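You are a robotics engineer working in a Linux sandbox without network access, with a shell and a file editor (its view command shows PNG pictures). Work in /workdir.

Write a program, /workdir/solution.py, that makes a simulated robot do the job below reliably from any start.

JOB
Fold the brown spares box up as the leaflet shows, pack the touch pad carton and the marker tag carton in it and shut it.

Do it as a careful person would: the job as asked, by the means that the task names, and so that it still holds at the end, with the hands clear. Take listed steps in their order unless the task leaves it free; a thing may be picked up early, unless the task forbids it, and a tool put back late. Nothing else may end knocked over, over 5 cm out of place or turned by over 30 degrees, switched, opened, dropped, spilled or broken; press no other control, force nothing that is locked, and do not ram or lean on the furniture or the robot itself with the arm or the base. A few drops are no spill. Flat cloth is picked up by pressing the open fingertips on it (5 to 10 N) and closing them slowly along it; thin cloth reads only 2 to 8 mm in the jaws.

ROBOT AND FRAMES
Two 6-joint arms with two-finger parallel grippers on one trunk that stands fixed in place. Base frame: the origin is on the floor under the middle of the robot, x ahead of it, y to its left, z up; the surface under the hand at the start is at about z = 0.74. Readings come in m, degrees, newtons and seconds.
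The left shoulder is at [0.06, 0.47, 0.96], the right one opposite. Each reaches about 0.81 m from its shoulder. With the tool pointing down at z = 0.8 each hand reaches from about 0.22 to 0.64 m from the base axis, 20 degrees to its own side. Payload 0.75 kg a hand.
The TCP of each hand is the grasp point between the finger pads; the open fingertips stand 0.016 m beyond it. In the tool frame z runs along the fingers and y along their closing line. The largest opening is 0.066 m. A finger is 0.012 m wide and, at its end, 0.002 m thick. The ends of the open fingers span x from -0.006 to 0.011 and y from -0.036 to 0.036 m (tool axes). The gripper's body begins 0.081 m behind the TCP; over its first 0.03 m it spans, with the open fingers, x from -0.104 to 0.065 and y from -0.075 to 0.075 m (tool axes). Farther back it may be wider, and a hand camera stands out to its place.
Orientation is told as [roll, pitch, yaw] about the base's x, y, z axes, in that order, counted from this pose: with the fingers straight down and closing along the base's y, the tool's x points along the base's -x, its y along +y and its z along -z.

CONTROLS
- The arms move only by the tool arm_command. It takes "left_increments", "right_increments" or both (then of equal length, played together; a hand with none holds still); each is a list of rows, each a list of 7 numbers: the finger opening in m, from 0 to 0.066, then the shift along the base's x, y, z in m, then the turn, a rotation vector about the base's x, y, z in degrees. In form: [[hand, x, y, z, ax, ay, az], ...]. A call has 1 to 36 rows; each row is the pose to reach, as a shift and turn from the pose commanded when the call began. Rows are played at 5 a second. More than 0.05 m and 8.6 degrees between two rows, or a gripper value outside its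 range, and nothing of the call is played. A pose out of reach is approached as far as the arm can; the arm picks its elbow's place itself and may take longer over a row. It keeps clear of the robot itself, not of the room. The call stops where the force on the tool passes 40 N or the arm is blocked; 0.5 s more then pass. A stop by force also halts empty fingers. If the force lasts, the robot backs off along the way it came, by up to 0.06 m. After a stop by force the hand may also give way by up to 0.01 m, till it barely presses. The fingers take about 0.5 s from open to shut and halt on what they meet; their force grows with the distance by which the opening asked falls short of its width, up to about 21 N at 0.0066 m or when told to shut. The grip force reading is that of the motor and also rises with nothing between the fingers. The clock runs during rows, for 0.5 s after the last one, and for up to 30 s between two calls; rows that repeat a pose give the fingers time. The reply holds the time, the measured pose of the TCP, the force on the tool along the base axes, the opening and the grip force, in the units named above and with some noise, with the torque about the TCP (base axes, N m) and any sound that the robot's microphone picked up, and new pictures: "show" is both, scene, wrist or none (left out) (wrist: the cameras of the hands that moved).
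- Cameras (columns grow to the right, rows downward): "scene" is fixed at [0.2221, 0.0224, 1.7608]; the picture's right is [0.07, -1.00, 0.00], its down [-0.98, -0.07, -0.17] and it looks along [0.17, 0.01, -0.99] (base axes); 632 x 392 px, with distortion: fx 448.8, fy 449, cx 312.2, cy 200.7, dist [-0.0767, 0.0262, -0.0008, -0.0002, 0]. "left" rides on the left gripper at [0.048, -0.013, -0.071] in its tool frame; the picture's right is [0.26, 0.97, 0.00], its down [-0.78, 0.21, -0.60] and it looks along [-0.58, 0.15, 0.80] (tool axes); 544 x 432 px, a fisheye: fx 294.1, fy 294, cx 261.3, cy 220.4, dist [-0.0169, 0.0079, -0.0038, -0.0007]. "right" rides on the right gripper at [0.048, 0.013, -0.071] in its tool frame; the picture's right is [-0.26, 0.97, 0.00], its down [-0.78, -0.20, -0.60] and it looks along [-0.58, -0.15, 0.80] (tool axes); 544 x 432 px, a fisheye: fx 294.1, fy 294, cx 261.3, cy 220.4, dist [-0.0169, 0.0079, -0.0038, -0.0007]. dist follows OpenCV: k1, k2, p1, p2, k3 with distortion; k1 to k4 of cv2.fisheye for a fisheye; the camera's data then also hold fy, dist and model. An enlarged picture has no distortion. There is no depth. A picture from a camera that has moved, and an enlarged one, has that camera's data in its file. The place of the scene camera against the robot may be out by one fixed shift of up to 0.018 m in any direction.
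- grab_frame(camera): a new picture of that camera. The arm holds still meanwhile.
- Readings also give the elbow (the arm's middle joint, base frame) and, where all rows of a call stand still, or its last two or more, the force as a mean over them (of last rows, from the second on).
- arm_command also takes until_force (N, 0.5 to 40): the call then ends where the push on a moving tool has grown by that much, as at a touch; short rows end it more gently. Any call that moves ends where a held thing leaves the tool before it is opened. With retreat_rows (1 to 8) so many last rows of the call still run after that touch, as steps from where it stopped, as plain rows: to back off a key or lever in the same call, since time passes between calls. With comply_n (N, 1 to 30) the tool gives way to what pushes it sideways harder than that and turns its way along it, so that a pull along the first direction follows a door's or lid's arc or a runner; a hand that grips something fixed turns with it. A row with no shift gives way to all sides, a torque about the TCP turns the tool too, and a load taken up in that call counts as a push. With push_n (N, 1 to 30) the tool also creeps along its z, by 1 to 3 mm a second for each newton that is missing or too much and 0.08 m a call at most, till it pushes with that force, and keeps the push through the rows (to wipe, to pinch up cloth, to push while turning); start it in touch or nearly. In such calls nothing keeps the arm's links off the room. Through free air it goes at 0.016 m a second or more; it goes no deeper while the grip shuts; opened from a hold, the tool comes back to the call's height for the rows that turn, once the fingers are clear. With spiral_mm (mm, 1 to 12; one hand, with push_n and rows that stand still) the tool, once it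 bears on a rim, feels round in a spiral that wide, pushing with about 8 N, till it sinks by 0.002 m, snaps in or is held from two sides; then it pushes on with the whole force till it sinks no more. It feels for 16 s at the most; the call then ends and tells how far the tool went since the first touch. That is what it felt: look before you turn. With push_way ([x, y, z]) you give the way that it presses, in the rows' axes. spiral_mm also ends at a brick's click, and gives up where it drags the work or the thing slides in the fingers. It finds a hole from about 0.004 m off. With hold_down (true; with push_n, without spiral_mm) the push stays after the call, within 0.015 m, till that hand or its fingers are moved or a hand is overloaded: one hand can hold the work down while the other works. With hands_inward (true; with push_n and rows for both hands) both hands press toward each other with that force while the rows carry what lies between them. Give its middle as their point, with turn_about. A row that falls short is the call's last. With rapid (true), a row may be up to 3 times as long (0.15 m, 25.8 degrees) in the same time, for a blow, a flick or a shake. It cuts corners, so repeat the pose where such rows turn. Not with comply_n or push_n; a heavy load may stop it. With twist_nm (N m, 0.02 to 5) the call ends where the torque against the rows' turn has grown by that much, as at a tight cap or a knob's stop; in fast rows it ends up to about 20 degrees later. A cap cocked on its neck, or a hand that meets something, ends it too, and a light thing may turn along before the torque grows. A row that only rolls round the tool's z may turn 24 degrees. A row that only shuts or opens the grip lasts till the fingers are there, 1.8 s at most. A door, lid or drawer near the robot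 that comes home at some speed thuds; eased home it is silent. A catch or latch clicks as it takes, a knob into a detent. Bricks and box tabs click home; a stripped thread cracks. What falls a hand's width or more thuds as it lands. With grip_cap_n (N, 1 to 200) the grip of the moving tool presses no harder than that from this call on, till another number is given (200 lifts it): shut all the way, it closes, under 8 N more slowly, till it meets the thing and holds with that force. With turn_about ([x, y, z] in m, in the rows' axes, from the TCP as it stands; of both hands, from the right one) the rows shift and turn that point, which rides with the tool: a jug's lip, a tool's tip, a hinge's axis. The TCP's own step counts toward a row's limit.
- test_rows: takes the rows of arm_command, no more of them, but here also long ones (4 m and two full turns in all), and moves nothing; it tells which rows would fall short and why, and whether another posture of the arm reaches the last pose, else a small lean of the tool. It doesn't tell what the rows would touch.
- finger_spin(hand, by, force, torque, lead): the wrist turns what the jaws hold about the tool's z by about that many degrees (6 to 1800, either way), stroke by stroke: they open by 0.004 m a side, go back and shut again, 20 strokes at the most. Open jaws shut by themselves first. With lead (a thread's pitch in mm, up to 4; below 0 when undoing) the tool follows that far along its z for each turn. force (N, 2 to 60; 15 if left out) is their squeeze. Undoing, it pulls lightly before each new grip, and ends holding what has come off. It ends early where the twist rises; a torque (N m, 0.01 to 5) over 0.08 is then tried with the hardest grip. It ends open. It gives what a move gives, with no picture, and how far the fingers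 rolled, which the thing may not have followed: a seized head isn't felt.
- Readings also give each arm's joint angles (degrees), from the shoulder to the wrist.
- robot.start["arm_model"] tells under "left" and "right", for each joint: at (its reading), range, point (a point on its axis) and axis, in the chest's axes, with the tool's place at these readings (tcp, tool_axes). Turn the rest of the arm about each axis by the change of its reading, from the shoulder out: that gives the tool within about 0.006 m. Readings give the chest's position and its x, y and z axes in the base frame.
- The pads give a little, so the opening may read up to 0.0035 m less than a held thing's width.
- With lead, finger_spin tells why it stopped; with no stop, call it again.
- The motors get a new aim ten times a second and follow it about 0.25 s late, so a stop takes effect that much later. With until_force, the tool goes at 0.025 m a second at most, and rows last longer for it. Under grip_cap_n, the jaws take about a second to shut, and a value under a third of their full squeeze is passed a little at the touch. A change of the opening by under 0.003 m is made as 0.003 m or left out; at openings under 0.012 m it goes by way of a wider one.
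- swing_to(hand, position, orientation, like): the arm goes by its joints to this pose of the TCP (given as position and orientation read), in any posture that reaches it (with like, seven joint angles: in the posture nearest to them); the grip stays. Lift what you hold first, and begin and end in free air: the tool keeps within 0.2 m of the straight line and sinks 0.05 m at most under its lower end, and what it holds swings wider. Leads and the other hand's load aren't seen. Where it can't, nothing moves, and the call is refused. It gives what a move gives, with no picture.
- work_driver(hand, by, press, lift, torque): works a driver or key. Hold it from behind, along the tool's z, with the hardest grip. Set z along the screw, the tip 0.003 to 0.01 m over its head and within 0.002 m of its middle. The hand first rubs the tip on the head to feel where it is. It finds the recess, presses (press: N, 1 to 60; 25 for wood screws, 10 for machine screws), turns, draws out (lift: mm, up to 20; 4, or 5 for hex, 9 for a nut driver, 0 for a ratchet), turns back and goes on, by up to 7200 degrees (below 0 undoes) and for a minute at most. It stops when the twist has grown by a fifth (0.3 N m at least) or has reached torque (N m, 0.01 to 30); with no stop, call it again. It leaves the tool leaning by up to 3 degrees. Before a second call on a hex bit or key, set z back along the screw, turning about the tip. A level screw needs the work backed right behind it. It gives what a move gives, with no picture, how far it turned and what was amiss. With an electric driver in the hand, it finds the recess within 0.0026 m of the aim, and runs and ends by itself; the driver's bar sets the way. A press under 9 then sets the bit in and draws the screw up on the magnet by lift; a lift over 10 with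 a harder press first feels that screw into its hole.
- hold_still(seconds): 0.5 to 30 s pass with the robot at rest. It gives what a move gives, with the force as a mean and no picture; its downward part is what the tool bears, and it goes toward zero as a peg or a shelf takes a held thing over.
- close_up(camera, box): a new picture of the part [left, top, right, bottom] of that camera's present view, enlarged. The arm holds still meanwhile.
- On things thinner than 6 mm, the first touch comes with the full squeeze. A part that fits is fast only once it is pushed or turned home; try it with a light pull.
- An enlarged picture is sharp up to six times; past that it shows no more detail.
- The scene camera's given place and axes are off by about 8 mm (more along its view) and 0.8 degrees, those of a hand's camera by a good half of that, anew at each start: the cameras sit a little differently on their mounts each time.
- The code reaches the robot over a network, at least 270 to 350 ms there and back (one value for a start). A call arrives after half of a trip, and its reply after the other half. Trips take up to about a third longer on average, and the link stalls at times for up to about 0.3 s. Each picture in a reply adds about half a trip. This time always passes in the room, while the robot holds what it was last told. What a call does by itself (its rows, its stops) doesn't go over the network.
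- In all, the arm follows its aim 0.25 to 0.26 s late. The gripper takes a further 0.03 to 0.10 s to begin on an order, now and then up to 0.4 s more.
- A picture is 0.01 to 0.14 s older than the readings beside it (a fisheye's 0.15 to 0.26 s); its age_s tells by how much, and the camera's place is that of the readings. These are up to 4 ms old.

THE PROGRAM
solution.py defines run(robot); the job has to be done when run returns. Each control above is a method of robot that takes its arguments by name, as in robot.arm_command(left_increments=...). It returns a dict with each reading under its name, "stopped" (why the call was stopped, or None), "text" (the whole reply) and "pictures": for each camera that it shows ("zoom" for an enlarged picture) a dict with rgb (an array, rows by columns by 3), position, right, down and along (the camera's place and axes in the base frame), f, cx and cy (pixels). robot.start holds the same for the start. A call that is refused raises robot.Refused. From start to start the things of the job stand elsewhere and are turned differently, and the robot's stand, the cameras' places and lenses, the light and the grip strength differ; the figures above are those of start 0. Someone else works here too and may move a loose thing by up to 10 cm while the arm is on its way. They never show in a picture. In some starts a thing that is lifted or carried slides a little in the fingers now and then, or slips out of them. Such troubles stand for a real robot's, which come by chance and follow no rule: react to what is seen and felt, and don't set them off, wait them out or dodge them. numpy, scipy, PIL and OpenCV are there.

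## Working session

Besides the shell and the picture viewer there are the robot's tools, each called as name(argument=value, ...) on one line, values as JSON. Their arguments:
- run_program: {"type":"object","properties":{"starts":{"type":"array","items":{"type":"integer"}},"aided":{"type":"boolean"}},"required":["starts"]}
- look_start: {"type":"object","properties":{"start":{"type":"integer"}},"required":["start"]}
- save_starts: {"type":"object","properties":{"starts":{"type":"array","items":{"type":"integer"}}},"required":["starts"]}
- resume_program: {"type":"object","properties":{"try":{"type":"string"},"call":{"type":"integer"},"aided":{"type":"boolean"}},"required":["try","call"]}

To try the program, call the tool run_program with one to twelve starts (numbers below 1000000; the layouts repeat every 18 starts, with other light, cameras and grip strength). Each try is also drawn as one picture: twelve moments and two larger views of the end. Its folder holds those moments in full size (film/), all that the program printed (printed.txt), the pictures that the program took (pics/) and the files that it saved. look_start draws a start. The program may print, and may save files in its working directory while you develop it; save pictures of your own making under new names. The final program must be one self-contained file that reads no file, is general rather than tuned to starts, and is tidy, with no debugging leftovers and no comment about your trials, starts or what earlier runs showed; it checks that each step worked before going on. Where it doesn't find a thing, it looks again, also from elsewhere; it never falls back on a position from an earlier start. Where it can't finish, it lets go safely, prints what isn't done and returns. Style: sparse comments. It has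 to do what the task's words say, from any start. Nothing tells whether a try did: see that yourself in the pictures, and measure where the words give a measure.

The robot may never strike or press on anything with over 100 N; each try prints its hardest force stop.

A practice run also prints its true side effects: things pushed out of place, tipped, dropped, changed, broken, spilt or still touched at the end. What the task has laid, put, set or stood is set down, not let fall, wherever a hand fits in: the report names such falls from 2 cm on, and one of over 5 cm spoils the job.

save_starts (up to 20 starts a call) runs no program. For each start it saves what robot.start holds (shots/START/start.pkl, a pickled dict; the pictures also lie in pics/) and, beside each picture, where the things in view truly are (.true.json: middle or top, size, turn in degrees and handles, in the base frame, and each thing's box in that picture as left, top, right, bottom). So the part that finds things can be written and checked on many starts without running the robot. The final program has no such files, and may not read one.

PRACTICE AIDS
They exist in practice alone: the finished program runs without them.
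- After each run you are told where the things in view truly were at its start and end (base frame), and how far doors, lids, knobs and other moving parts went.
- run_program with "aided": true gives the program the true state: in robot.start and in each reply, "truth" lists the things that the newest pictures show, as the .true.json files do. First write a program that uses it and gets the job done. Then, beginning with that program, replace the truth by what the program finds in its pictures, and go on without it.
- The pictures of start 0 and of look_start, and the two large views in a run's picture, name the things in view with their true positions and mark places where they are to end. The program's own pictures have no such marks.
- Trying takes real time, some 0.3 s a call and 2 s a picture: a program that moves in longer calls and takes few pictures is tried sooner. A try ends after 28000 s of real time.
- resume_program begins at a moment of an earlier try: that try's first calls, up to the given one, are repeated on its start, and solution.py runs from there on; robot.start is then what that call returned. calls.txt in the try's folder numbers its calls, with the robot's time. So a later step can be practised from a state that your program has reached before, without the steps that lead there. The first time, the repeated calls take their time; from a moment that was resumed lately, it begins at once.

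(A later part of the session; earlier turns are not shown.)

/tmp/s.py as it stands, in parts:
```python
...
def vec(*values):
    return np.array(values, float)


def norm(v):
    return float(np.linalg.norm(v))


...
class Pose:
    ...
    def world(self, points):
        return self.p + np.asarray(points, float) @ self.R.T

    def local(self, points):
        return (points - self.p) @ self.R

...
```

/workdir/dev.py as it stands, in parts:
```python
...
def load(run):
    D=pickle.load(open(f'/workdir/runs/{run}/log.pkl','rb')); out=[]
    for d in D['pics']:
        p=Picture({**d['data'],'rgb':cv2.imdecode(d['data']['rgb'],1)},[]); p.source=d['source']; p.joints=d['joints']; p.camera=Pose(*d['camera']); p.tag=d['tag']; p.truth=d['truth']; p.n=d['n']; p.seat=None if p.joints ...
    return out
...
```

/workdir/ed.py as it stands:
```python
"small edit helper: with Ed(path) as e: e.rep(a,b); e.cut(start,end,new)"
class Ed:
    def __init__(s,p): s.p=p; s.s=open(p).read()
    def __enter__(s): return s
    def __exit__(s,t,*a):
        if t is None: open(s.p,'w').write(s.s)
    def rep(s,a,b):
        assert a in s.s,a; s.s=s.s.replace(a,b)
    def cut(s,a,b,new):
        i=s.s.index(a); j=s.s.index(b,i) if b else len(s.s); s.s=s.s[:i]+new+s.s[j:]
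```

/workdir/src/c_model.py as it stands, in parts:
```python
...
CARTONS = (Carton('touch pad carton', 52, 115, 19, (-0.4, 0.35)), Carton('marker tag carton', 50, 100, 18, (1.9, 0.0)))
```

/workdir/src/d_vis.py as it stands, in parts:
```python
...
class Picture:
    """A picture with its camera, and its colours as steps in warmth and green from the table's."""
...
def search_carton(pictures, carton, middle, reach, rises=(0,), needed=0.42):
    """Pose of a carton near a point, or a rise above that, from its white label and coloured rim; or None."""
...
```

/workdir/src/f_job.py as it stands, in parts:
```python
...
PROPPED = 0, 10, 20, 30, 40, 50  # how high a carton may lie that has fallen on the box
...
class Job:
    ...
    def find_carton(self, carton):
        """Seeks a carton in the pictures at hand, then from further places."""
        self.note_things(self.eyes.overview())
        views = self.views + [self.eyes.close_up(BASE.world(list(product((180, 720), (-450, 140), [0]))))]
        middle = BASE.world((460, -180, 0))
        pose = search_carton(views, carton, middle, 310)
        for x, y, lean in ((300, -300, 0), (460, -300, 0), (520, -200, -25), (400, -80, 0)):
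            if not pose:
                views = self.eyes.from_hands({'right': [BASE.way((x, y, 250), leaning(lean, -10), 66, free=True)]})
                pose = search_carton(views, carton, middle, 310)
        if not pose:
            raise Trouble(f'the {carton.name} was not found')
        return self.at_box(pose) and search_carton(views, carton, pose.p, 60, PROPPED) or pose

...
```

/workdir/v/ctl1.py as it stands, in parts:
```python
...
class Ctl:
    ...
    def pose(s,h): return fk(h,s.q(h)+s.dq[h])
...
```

```bash
cd /workdir; python - <<'P'
from ed import Ed
with Ed('src/f_job.py') as e:
    e.rep("search_carton(views, carton, pose.p, 60, PROPPED) or pose","search_carton(views[-1:], carton, pose.p, 90, (20,), 0.25) or pose")
P
cat > t.py <<'P'
from dev import *
import pickle
import dev
_bm=best_match; SC=[]
def bm(*a): r=_bm(*a); SC.append(r[0]); return r
dev.best_match=bm
for run in [r[5:] for r in sorted(glob.glob('runs/065_*')+glob.glob('runs/061_*')+glob.glob('runs/056_*'))]:
  D=pickle.load(open(f'runs/{run}/log.pkl','rb'))['pics']; o=run
  def pic(i):
    d=D[i]; p=Picture({**d['data'],'rgb':cv2.imdecode(d['data']['rgb'],1)},[]); p.camera=Pose(*d['camera']); return p
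  I=[i for i,d in enumerate(D) if d['tag']=='pack.' and d['source']=='scene']
  for i in I[-2:]:
    B=Pose(*D[i]['belief'][0]); o+=' |'
    for c in CARTONS:
      t=[t for t in D[i]['truth'] if t['name']==c.name]; T=t and Pose(*D[i]['gauge'])*Pose(vec(*t[0]['centre'])*1e3); inside=bool(t) and abs(B.local(T.p)).max()<80; o+=' IN' if inside else ' out'
      for k in (i-2,i-1,i):
        r=search_carton([pic(k)],c,B.world((0,0,3)),90,needed=-9); e=norm((r.p-T.p)[:2]) if inside else 0
        o+=' %2.0f'%(SC[-1]*100)+('(%.0f)'%e if e>5 else '')
  print(o)
P
python t.py
```

```text
056_start0 | IN 63 73 80 out 26 25 23 | IN 63 71 74 IN 92 93 88
056_start14 | IN 58 69 69 out 27 24 23 | IN 57 69 69 IN 87 93 85
056_start17 | IN 75  0(151) 76 out 27  0 24 | IN 74  0(151) 76 out 25  0 24
056_start2 | IN 62 71 78 out 26 27 24 | IN 62 73 79 IN 88 94 89
056_start5 | IN 62 77 62 out 26 25 24 | IN 61 75 64 IN 87 93 83
056_start9 | IN 65 64 78 out 28 24 23 | IN 69 66 80 IN 91 90 93
061_start19 | IN 69 63 80 out 26 25 23 | IN 61 62 81 IN 87 88 94
061_start22 | IN 62 73 81 out 25 24 24 | IN 66 76 81 IN 82 90 91
061_start24 | IN 72 69 66 out 26 25 23 | IN 69 73 65 IN 92 92 85
061_start26 | IN 67 68 88 out 28 25 25 | IN 63 68 84 IN 92 87 96
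061_start29 | IN 61 76 83 out 25 23 25 | IN 55 77 85 IN 83 92 93
061_start30 | IN 52 62 78 out 28 22 23 | IN 53 65 75 IN 87 91 91
061_start31 | IN 43 57 50 out 28 25 21 | IN 48 57 51 IN 83 88 81
061_start33 | IN 68 81 68 out 28 25 24 | IN 64 80 69 IN 89 94 91
061_start34 | IN 70 68 86 out 27 25 24 | IN 76 73 85 IN 93 93 95
061_start35 | IN 60 68 86 out 27 23 25 | IN 59 70 82 IN 90 91 95
065_start36 | IN 66 76 70 out 24 25 22 | IN 66 76 69 IN 92 94 93
065_start38 | IN 60 70 67 out 26 25 25 | IN 65 71 69 IN 86 92 89
065_start39 | IN 72 67 71 out 28 24 22 | IN 73 69 72 IN 92 93 93
065_start41 | IN 61 70 82 out 26 25 24 | IN 61 69 82 IN 89 91 95
065_start43 | IN 52 76 50 out 26 27 22 | IN 52 78 52 IN 86 91 79
065_start45 | IN 68 75 72 out 25 26 24 | IN 70 75 73 IN 88 91 91
065_start46 | IN 71 77 80 out 28 25 24 | IN 72 78 76 IN 91 89 88
065_start48 | IN 69 69 46 out 26 24 21 | IN 67 70 48 IN 91 90 70
065_start50 | IN 65 73 66 out 27 23 24 | IN 63 76 69 IN 89 94 93
065_start53 | IN 62 65 77 out 22 24 24 | IN 60 64 74 IN 92 91 95
```

```bash
cd /workdir; ls; wc -l src/*.py; cat mk.sh
```

```text
box0.py
cal0.pkl
cal0.py
cal1.py
cal39.pkl
cal9.pkl
coll.py
ctl1.py
dbg.py
design.py
dev.py
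drop.py
dry.py
ed.py
lib0.py
m.py
mk.sh
mont.py
old
pics
runs
shots
solution.py
src
st1.py
st2.py
st3.py
st4.py
start0
t.py
t2.py
t3.py
t4.py
t5.py
t6.py
t7.py
t8.py
t9.py
t_geom.py
t_vis.py
topv2.py
true_pose.json
v
vis0.py
x.py
  138 src/a_geom.py
  226 src/b_arms.py
  119 src/c_model.py
  281 src/d_vis.py
  106 src/e_eyes.py
  645 src/f_job.py
   71 src/g_run.py
 1586 total
# sh mk.sh [RUN STEP [LAST_STEP]] : build solution.py for development; with RUN STEP, for resume_program
cat src/[a-g]_*.py dbg.py m.py > solution.py
[ -n "$1" ] && python - "$@" <<'P'
import sys,pickle,base64
S=pickle.load(open(f'runs/{sys.argv[1]}/log.pkl','rb'))['states'][sys.argv[2]]; S['name']=sys.argv[2]; S['last']=sys.argv[3] if len(sys.argv)>3 else None
open('solution.py','a').write(f"\nimport base64\nRESUME=pickle.loads(base64.b64decode({base64.b64encode(pickle.dumps(S))!r}))\n"); print('resume',sys.argv[1],'call',S['n'])
P
true
```

```bash
cd /workdir; cat src/a_geom.py src/b_arms.py
```

```text
"""Fold the spares box up, pack the two cartons in it and shut it.

Lengths are in mm and angles in degrees, except in what goes to or comes from the robot.
Box frame: origin under the middle of the floor, Y toward the lid, Z up, X away from the robot.
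"""
import re
from collections import Counter
from contextlib import suppress
from dataclasses import dataclass, replace
from functools import partial
from itertools import product
from typing import Callable

import cv2
import numpy as np
from scipy.ndimage import map_coordinates
from scipy.optimize import brentq, least_squares
from scipy.spatial import ConvexHull
from scipy.spatial.transform import Rotation

TABLE = 740.0
HANDS = {'left': 1, 'right': -1}
DOWN = np.diag([-1.0, 1.0, -1.0])


class Trouble(Exception):
    """A step cannot go on as planned."""


# Geometry

def vec(*values):
    return np.array(values, float)


def norm(v):
    return float(np.linalg.norm(v))


def sin(angle):
    return np.sin(np.radians(angle))


def cos(angle):
    return np.cos(np.radians(angle))


def heading(v):
    return float(np.degrees(np.arctan2(v[1], v[0])))


def wrap(angle, period=360):
    return (angle + period / 2) % period - period / 2


def rot(x=0.0, y=0.0, z=0.0):
    return cv2.Rodrigues(np.radians(vec(x, y, z)))[0]


def rotvec(R):
    return Rotation.from_matrix(R).as_rotvec(degrees=True)


def pointing(along, closing):
    """Tool orientation with the fingers along one direction and closing along another."""
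    z = vec(*along) / norm(along)
    y = vec(*closing) - z * (z @ closing)
    y /= norm(y)
    return np.column_stack([np.cross(y, z), y, z])


def leaning(to_x, to_y, yaw=0):
    """Tool orientation with the gripper's body leaning toward +x and +y."""
    slope = np.tan(np.radians(vec(-to_y, to_x, 0)))
    tilt = np.degrees(np.arctan(norm(slope))) / max(norm(slope), 1e-9)
    return rot(*slope * tilt) @ rot(z=yaw) @ DOWN


class Pose:
    def __init__(self, p=(0, 0, 0), R=np.eye(3)):
        self.p, self.R = vec(*p), R

    @staticmethod
    def on_table(x, y, yaw):
        return Pose((x, y, TABLE), rot(z=yaw))

    def __mul__(self, other):
        return Pose(self.p + self.R @ other.p, self.R @ other.R)

    def inverse(self):
        return Pose(-self.p @ self.R, self.R.T)

    def turned(self, yaw):
        return self * Pose(R=rot(z=yaw))

    def nudged(self, change):
        return self * Pose(change[:3], rot(*change[3:]))

    def world(self, points):
        return self.p + np.asarray(points, float) @ self.R.T

    def local(self, points):
        return (points - self.p) @ self.R

    def way(self, point, R, opening, finger=0, gap=None, across=2.5, depth=0, force=(0, 0, 0), **how):
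        """Waypoint in this frame for the tip of finger +1 or -1, or for the middle of both tips."""
        spot = vec(across, finger * (opening if gap is None else gap) / 2, 16 - depth)
        return Way(self.world(point), self.R @ R, opening, spot, self.R @ force, **how)


def slid(pose, change):
    return pose * Pose((change[0], change[1], 0), rot(z=change[2]))


@dataclass
class Way:
    """A spot of the tool is to reach a point, bearing on the work with the given force."""
    point: np.ndarray
    R: np.ndarray
    opening: float
    spot: np.ndarray
    force: np.ndarray
    step: float = 20
    turn: float = 5
    wait: int = 0
    gradual: bool = False
    free: bool = False

    def tool(self):
        return Pose(self.point - self.R @ self.spot, self.R)

    def raised(self, height, **how):
        return replace(Way(self.point + vec(0, 0, height), self.R, self.opening, self.spot, np.zeros(3)), **how)


BASE = Pose.on_table(0, 0, 0)


# Arms

UPPER_ARM, FOREARM, WRIST_TO_TCP = vec(59.55, 0, 300), 300.0, 199.7
GRAVITY_SAG = vec(0, 0.15, 0.15, 0.2, 0.25, 0)
COMPLIANCE = vec(0.6, 0.22, 0.15, 0.5, 0.42, 1.5)
LOAD_FRICTION = vec(0, 0.105, 0.1, 0, 0, 0)
IDLE_FRICTION = vec(0.1, 0, 0, 0.12, 0.17, 0.12)


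def shoulder(hand):
    return vec(60, 470 * HANDS[hand], 960)


def links(hand, q):
    """Pose of the link that follows each joint."""
    side = HANDS[hand]
    turns = rot(z=-side * q[0]), rot(y=q[1]), rot(y=q[2]), rot(z=-side * q[3]), rot(y=q[4]), rot(z=-side * q[5])
    shifts = shoulder(hand), (0, 0, 0), UPPER_ARM, (0, 0, FOREARM), (0, 0, 0), (0, 0, 0)
    chain = [Pose()]
    for shift, turn in zip(shifts, turns):
        chain.append(chain[-1] * Pose(shift, turn))
    return chain[1:]


def tool_pose(hand, q):
    return links(hand, q)[-1] * Pose((0, 0, WRIST_TO_TCP))


def stand(hand, error):
    return Pose(shoulder(hand)).nudged(np.r_[error[6:11], 0]) * Pose(-shoulder(hand))


def true_tool(hand, q, error):
    """An arm's error holds six joint offsets, the shift and tilt of its stand and the shift of its fingers."""
    return stand(hand, error) * tool_pose(hand, q + error[:6]) * Pose(error[11:])


def joints(hand, tool):
    """Joint angles that give a tool pose, or None where it is out of reach."""
    side, upper = HANDS[hand], norm(UPPER_ARM)
    wrist = tool.world((0, 0, -WRIST_TO_TCP)) - shoulder(hand)
    cosine = (wrist @ wrist - upper ** 2 - FOREARM ** 2) / (2 * upper * FOREARM)
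    if abs(cosine) > 1.002:
        return None
    bend, crank, yaw = np.degrees(np.arccos(np.clip(cosine, -1, 1))), heading(UPPER_ARM[[2, 0]]), heading(wrist)
    pitch = heading((wrist[2], norm(wrist[:2]))) - heading((upper + FOREARM * cos(bend), FOREARM * sin(bend)))
    M = (rot(z=yaw) @ rot(y=pitch + bend)).T @ tool.R
    return vec(-side * yaw, pitch - crank, bend + crank, -side * heading(M[:2, 2]),
               heading((M[2, 2], norm(M[:2, 2]))), -side * heading((-M[2, 0], M[2, 1])))


def margin(hand, way):
    """How many degrees a waypoint keeps from the joints' limits and from a straight wrist."""
    q = joints(hand, way.tool())
    if q is None:
        return -99
    return min(64 - q[1], 150 - q[2], (165 - abs(q[3])) / 2, q[4] - 18, 118 - q[4], (165 - abs(q[5])) / 2)


def lag(hand, q, moving, spot=np.zeros(3), force=np.zeros(3)):
    """By how much the soft joints miss their aim, from weight, friction and a force on the work."""
    chain = links(hand, q)
    origins = np.array([link.p for link in chain])
    axes = np.array([link.R[:, 1] if j in (1, 2, 4) else -HANDS[hand] * link.R[:, 2] for j, link in enumerate(chain)])

    def torque(point, load, count=6):
        return (np.cross(point - origins, load) * axes).sum(1) * (np.arange(6) < count) / 1000

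    masses = ((0.8, (origins[0] + origins[2]) / 2, 2), (0.75, (origins[2] + origins[3]) / 2, 3),
              (0.85, chain[-1].world((-12, 0, 90)), 6))
    weight = sum(torque(middle, (0, 0, -9.81 * mass), count) for mass, middle, count in masses)
    work = torque(chain[-1].world(spot + vec(0, 0, WRIST_TO_TCP)), force)
    return weight * GRAVITY_SAG - work * COMPLIANCE - moving * (abs(weight - work) * LOAD_FRICTION + IDLE_FRICTION)


def between(start, end, part):
    return Pose(start.p + (end.p - start.p) * part, rot(*rotvec(end.R @ start.R.T) * part) @ start.R)


def leg_rows(hand, start, end):
    """Number of rows that a leg between two waypoints needs."""
    first, last = joints(hand, start.tool()), joints(hand, end.tool())
    if last is None:
        raise Trouble(f'a pose is out of the {hand} arm\'s reach')
    distance = norm(end.point - start.tool().world(end.spot))
    if end.free:
        return max(abs(last - first).max() / 7, distance / 35)
    return max(distance / end.step, norm(rotvec(end.R @ start.R.T)) / end.turn)


def leg_point(hand, start, end, part):
    """The waypoint part of the way along a leg: by the joints through free air, else straight."""
    if end.free:
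        q = joints(hand, start.tool()) * (1 - part) + joints(hand, end.tool()) * part
        at = tool_pose(hand, q) * Pose(end.spot)
    else:
        at = between(start.tool() * Pose(end.spot), Pose(end.point, end.R), part)
    opening = start.opening + (end.opening - start.opening) * part if end.gradual else end.opening
    return Way(at.p, at.R, opening, end.spot, start.force + (end.force - start.force) * part)


class Arms:
    """Moves the fingertips along waypoints, making up for the arms' errors, sag and friction."""

    def __init__(self, robot):
        self.robot, self.reply = robot, robot.start
        self.error = {hand: np.zeros(14) for hand in HANDS}
        self.moving = {hand: np.zeros(6) for hand in HANDS}
        self.sent = {hand: self.reading(hand) for hand in HANDS}
        self.goal = {hand: self.here(hand) for hand in HANDS}
        self.asked = {}
        self.heard, self.unsure = '', True

    def reading(self, hand):
        turn = Rotation.from_euler('xyz', self.reply[hand + '_orientation'], degrees=True)
        return Pose(vec(*self.reply[hand + '_position']) * 1000, turn.as_matrix() @ DOWN)

    def tool(self, hand):
        return true_tool(hand, joints(hand, self.reading(hand)), self.error[hand])

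    def gap(self, hand):
        return self.reply[hand + '_opening'] * 1000

    def tip(self, hand, finger=0, across=2.5):
        return self.tool(hand).world((across, finger * self.gap(hand) / 2, 16))

    def here(self, hand):
        return self.tool(hand).way((0, 0, 0), np.eye(3), self.gap(hand), across=0, depth=16)

    def take_over(self):
        """Gives each arm, in free air, a known commanded pose, since rows count from that."""
        for hand in HANDS:
            q = joints(hand, self.reading(hand)) + vec(0, -2, 1, 0, 0, 0)
            aim = tool_pose(hand, q - lag(hand, q, 0))
            angles = Rotation.from_matrix(aim.R @ DOWN).as_euler('xyz', degrees=True)
            self.reply = self.robot.swing_to(hand=hand, position=(aim.p / 1000).tolist(), orientation=angles.tolist(),
                                             like=np.insert(q, 2, 0).tolist())
            self.sent[hand], self.asked[hand], self.goal[hand] = aim, (aim, self.gap(hand)), self.here(hand)
        self.unsure = False

    def dwell(self, seconds):
        self.reply = self.robot.hold_still(seconds=seconds)

    def path(self, ways):
        """Rows of waypoints for the hands, which pass their given waypoints together."""
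        rows, starts = [], dict(self.goal)
        for i in range(max(map(len, ways.values()))):
            ends = {hand: own[min(i, len(own) - 1)] for hand, own in ways.items()}
            count = max(1, int(np.ceil(max(leg_rows(hand, starts[hand], end) for hand, end in ends.items()))))
            rows += [{hand: leg_point(hand, starts[hand], end, (k + 1) / count) for hand, end in ends.items()}
                     for k in range(count)]
            rows += rows[-1:] * max(end.wait for end in ends.values())
            starts.update(ends)
        return rows

    def aims(self, path):
        """What to command so that the tools truly follow a path."""
        rows, last = [], {hand: joints(hand, self.reading(hand)) for hand in path[0]}
        for ways in path:
            rows.append({})
            for hand, way in ways.items():
                error = self.error[hand]
                q = joints(hand, stand(hand, error).inverse() * way.tool() * Pose(-error[11:]))
                if q is None or q[1] > 69.5:
                    raise Trouble(f'a pose is out of the {hand} arm\'s reach')
                q -= error[:6]
                moved = abs(q - last[hand]) > 0.06
                self.moving[hand] = np.where(moved, np.sign(q - last[hand]), self.moving[hand])
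                last[hand] = np.where(moved, q, last[hand])
                aim = tool_pose(hand, q - lag(hand, q, self.moving[hand], way.spot, way.force))
                rows[-1][hand] = aim, float(np.clip(way.opening, 0, 66))
        return rows

    def within_limits(self, rows):
        """Splits the rows that are too long for the robot."""
        short, starts = [], dict(self.sent)
        for row in rows:
            count = int(np.ceil(max(max(norm(aim.p - starts[hand].p) / 48, norm(rotvec(aim.R @ starts[hand].R.T)) / 8.4, 1)
                                    for hand, (aim, _) in row.items())))
            short += [{hand: (between(starts[hand], aim, (k + 1) / count), opening) for hand, (aim, opening) in row.items()}
                      for k in range(count)]
            starts = {hand: aim for hand, (aim, _) in row.items()}
        return short

    def play(self, rows, **options):
        for hand in rows[0]:
            start = self.sent[hand]
            options[hand + '_increments'] = [
                [opening / 1000, *((aim.p - start.p) / 1000).tolist(), *rotvec(aim.R @ start.R.T).tolist()]
                for aim, opening in (row[hand] for row in rows)]
        try:
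            self.reply = self.robot.arm_command(**options)
        except self.robot.Refused as refusal:
            raise Trouble(f'a move was refused: {refusal}') from refusal
        self.heard += ' '.join(re.findall('heard:(.*)', self.reply['text']))
        self.asked.update(rows[-1])
        self.sent.update({hand: aim for hand, (aim, _) in rows[-1].items()})
        stop = self.reply['stopped'] or 'out of reach' in self.reply['text'] and 'an arm fell short of its aim'
        if stop:
            self.unsure = True
            for hand in HANDS:
                # A stop resets the command of both arms, so that they stay where they are.
                q = joints(hand, self.reading(hand))
                self.sent[hand] = tool_pose(hand, q - lag(hand, q, 0.3))
        return stop

    def go(self, ways, cap=None, show=False, carrying=False):
        """Runs the hands through their waypoints; cap limits the squeeze, show asks for their pictures."""
        todo = self.aims(self.path(ways))
        options = {'grip_cap_n': cap} if cap else {}
        while todo:
            todo = self.within_limits(todo)
            size = int(np.ceil(len(todo) / np.ceil(len(todo) / 36)))
            rows, todo = todo[:size], todo[size:]
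            stop = self.play(rows, **options, **({'show': 'wrist'} if show and not todo else {}))
            if not stop:
                continue
            row = re.search(r'row (\d+)', stop)
            if carrying or 'left the tool' not in stop or not row:
                self.goal.update({hand: self.here(hand) for hand in HANDS})
                raise Trouble(stop)
            todo = [{**self.asked, **aims} for aims in rows[max(int(row[1]) - 1, 0):] + todo]
        self.goal.update({hand: own[-1] for hand, own in ways.items()})
        self.unsure |= show and any(norm(self.tool(hand).p - self.goal[hand].tool().p) > 12 for hand in ways)
```

```bash
cd /workdir; cat src/e_eyes.py src/g_run.py
```

```text
# Looking

# TCP, lean toward x and y, and yaw of the left hand's views of the flat blank; the right hand's are mirrored.
CALIBRATION_VIEWS = (
    ((340, 200, 140), 10, 0, -90), ((440, 290, 160), 0, 35, -60), ((470, 130, 120), 0, 40, -90),
    ((400, 130, 110), -35, 0, 0), ((330, 170, 220), 0, 10, 0), ((420, 130, 110), 20, 10, 60),
    ((440, 250, 180), -30, 40, 115), ((420, 250, 130), 15, 30, 140),
)
ARM_SPREAD = vec(1, 1, 1, 2, 2, 3, 3, 3, 3, 0.3, 0.3, 1, 1, 1)
MOUNT_SPREAD = vec(3, 3, 3, 0.5, 0.5, 0.5)
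SCENE_SPREAD = vec(12, 12, 12, 0.8, 0.8, 0.8)
FINGER_CORNERS = np.array([(8.5, -33.1, 16), (8.5, 33.1, 16)])


def finger_corners(pictures):
    """Pixels of the open fingertips' inner corners, which stay dark in all pictures of a hand."""
    first, corners = pictures[0], []
    light = np.exp(np.max([picture.light for picture in pictures], axis=0))
    for inward, guess in zip((0.4, -0.4), first.project(FINGER_CORNERS, first.seat)):
        window = guess + np.dstack(np.meshgrid(*[np.arange(-32, 32, 0.25)] * 2))
        level = sample(light, window)
        dark = window[level < np.percentile(level, 5) * 0.55 + np.percentile(level, 70) * 0.45]
        corners.append(dark[np.argmax(dark @ (inward, -1))])
    return np.array(corners)


class Eyes:
    """Takes pictures and knows where the cameras truly are."""

    def __init__(self, robot, arms):
        self.robot, self.arms = robot, arms
        self.mount = {camera: np.zeros(6) for camera in ('left', 'right', 'scene')}
        self.tints = {camera: [] for camera in self.mount}
        self.scene = self.develop('scene', robot.start['pictures']['scene'])

    @staticmethod
    def place(picture, error, mount):
        """True pose of a picture's camera, given the errors of its arm and of its mount."""
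        if picture.source == 'scene':
            return Pose(picture.given.p + mount[:3], rot(*mount[3:]) @ picture.given.R)
        return true_tool(picture.source, picture.joints, error) * picture.seat.nudged(mount)

    def develop(self, source, data):
        picture = Picture(data, self.tints[source])
        picture.source = source
        if source in HANDS:
            picture.joints = joints(source, self.arms.reading(source))
            picture.seat = self.arms.reading(source).inverse() * picture.given
        return self.recall(picture)

    def recall(self, picture):
        picture.camera = self.place(picture, self.arms.error.get(picture.source), self.mount[picture.source])
        return picture

    def from_hands(self, ways, **options):
        """Moves the hands, lets them settle and returns their pictures."""
        self.arms.go({hand: [*own[:-1], replace(own[-1], wait=2)] for hand, own in ways.items()}, show=True, **options)
        return [self.develop(hand, self.arms.reply['pictures'][hand]) for hand in ways]

    def overview(self):
        self.arms.go({hand: [BASE.way((300, 500 * side, 260), leaning(0, 0, -10 * side), 66, free=True, wait=2)]
                      for hand, side in HANDS.items()}, cap=200)
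        return self.develop('scene', self.robot.grab_frame(camera='scene')['pictures']['scene'])

    def close_up(self, points):
        """Enlarged scene picture that holds the points."""
        pixels, size = self.recall(self.scene).project(points), vec(*self.scene.table.shape[::-1])
        corners = np.clip([pixels.min(0) - 12, pixels.max(0) + 12], 0, size - 1)
        reply = self.robot.close_up(camera='scene', box=[int(v) for v in corners.ravel()])
        return self.develop('scene', reply['pictures']['zoom'])

    def calibrate(self, blank):
        """Fits joint offsets and camera mounts to views of the flat blank; returns its pose, or None."""
        pictures = [self.close_up(blank.world([(x, y, 0) for x in (-135, 135) for y in (-196, 352)]))]
        for (x, y, z), to_x, to_y, yaw in CALIBRATION_VIEWS:
            ways = {hand: [BASE.way((x, y * side, z), leaning(to_x, to_y * side, yaw * side), 66, free=True)]
                    for hand, side in HANDS.items()}
            pictures += self.from_hands(ways)
        return self.adjust(blank, pictures)

    def adjust(self, blank, pictures):
        views = {hand: [picture for picture in pictures if picture.source == hand] for hand in HANDS}
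        corners = {hand: finger_corners(own) for hand, own in views.items()}

        def split(change):
            errors = dict(zip(HANDS, change[3:31].reshape(2, 14)))
            return slid(blank, change), errors, dict(zip(self.mount, change[31:].reshape(3, 6)))

        def predict(change):
            pose, errors, mounts = split(change)
            return [self.place(p, errors.get(p.source), mounts[p.source]) for p in pictures], panels(pose, {})

        def fingers(change):
            mounts = split(change)[2]
            return np.ravel([own[0].project(FINGER_CORNERS, own[0].seat.nudged(mounts[hand])) - corners[hand]
                             for hand, own in views.items()])

        spread = np.r_[20, 20, 2, ARM_SPREAD, ARM_SPREAD, MOUNT_SPREAD, MOUNT_SPREAD, SCENE_SPREAD]
        change, contours = fit_edges(pictures, BOX_SLABS, CARD_HUE, predict, spread, (60, 36, 18, 8, 4, 3), fingers)
        shifts = [abs(contour.shift[contour.found]) for contour in contours]
        if sum(len(shift) > 30 and np.median(shift) < 1.2 for shift in shifts) < 0.7 * len(pictures):
            return None
        pose, self.arms.error, self.mount = split(change)
        return pose


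# The order of work

@dataclass
class Step:
    """An action that is repeated till nothing is lacking; after its last try, the slack may be."""
    name: str
    act: Callable
    lacking: Callable
    worked: tuple = ()
    slack: float = 0
    tries: int = 6


def plan(job):
    def bend(name, act, angle, slack, *others, **how):
        return Step(f'folding the {name}', act, lambda: angle - job.folds[name], (name, *others), slack, **how)

    return [
        Step('sliding the blank within reach', job.move_home, lambda: job.astray() - 9, slack=12, tries=8),
        *(bend(f'{flank} side', partial(job.fold_side, sx), 82, 8, f'{flank} front ear', f'{flank} back ear', tries=10)
          for sx, flank in FLANK.items()),
        *(bend(f'{FLANK[sx]} {END[sy]} ear', partial(job.fold_ear, sx, sy), 82 + 4 * sy, 8, tries=5)
          for sx in FLANK for sy in END),
        Step('locking the front wall', job.fold_front, lambda: max(job.front_lacking(), 2 - job.arms.heard.count('click')),
             ('front wall',), slack=2, tries=8),
        bend('back wall', job.raise_back, 25, 5),
        *(bend(f'{flank} wing', partial(job.fold_wing, sx), 85, 9, 'back wall', tries=4) for sx, flank in FLANK.items()),
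        bend('flap', job.fold_flap, 46, 10, 'back wall'),
        Step('packing the cartons', job.pack, lambda: len(job.unpacked()), tries=12),
        Step('shutting the lid', job.close_lid, lambda: job.gape() - 3,
             ('back wall', 'flap', 'far wing', 'near wing'), slack=3, tries=20),
    ]


def attempt(job, act):
    """Returns whether an action ran to its end; if not, the hands let go."""
    try:
        act()
        return True
    except Trouble as trouble:
        print(f'Looking again, since {trouble}.')
        job.let_go()
        return False


def carry_out(job, step):
    smooth = True
    for _ in range(step.tries):
        if step.lacking() <= 0:
            return
        displaced = job.astray() > (28 if smooth else 14) and job.gape() > NEARLY_SHUT
        smooth = attempt(job, job.move_home if displaced else step.act)
        job.survey(step.worked)
    if step.lacking() > step.slack:
        raise Trouble(f'{step.name} did not succeed')


def run(robot):
    job = Job(robot)
    todo = plan(job)
    try:
        if not any(attempt(job, job.find_blank) and job.box for _ in range(4)):
            raise Trouble('the flat blank was not found')
        while todo:
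            carry_out(job, todo[0])
            todo.pop(0)
        print('The box is folded, packed and shut.')
    except (Trouble, robot.Refused) as trouble:
        print(f'Stopping, since {trouble}. Not done: {", ".join(step.name for step in todo)}.')
        with suppress(Trouble):
            job.let_go()
```

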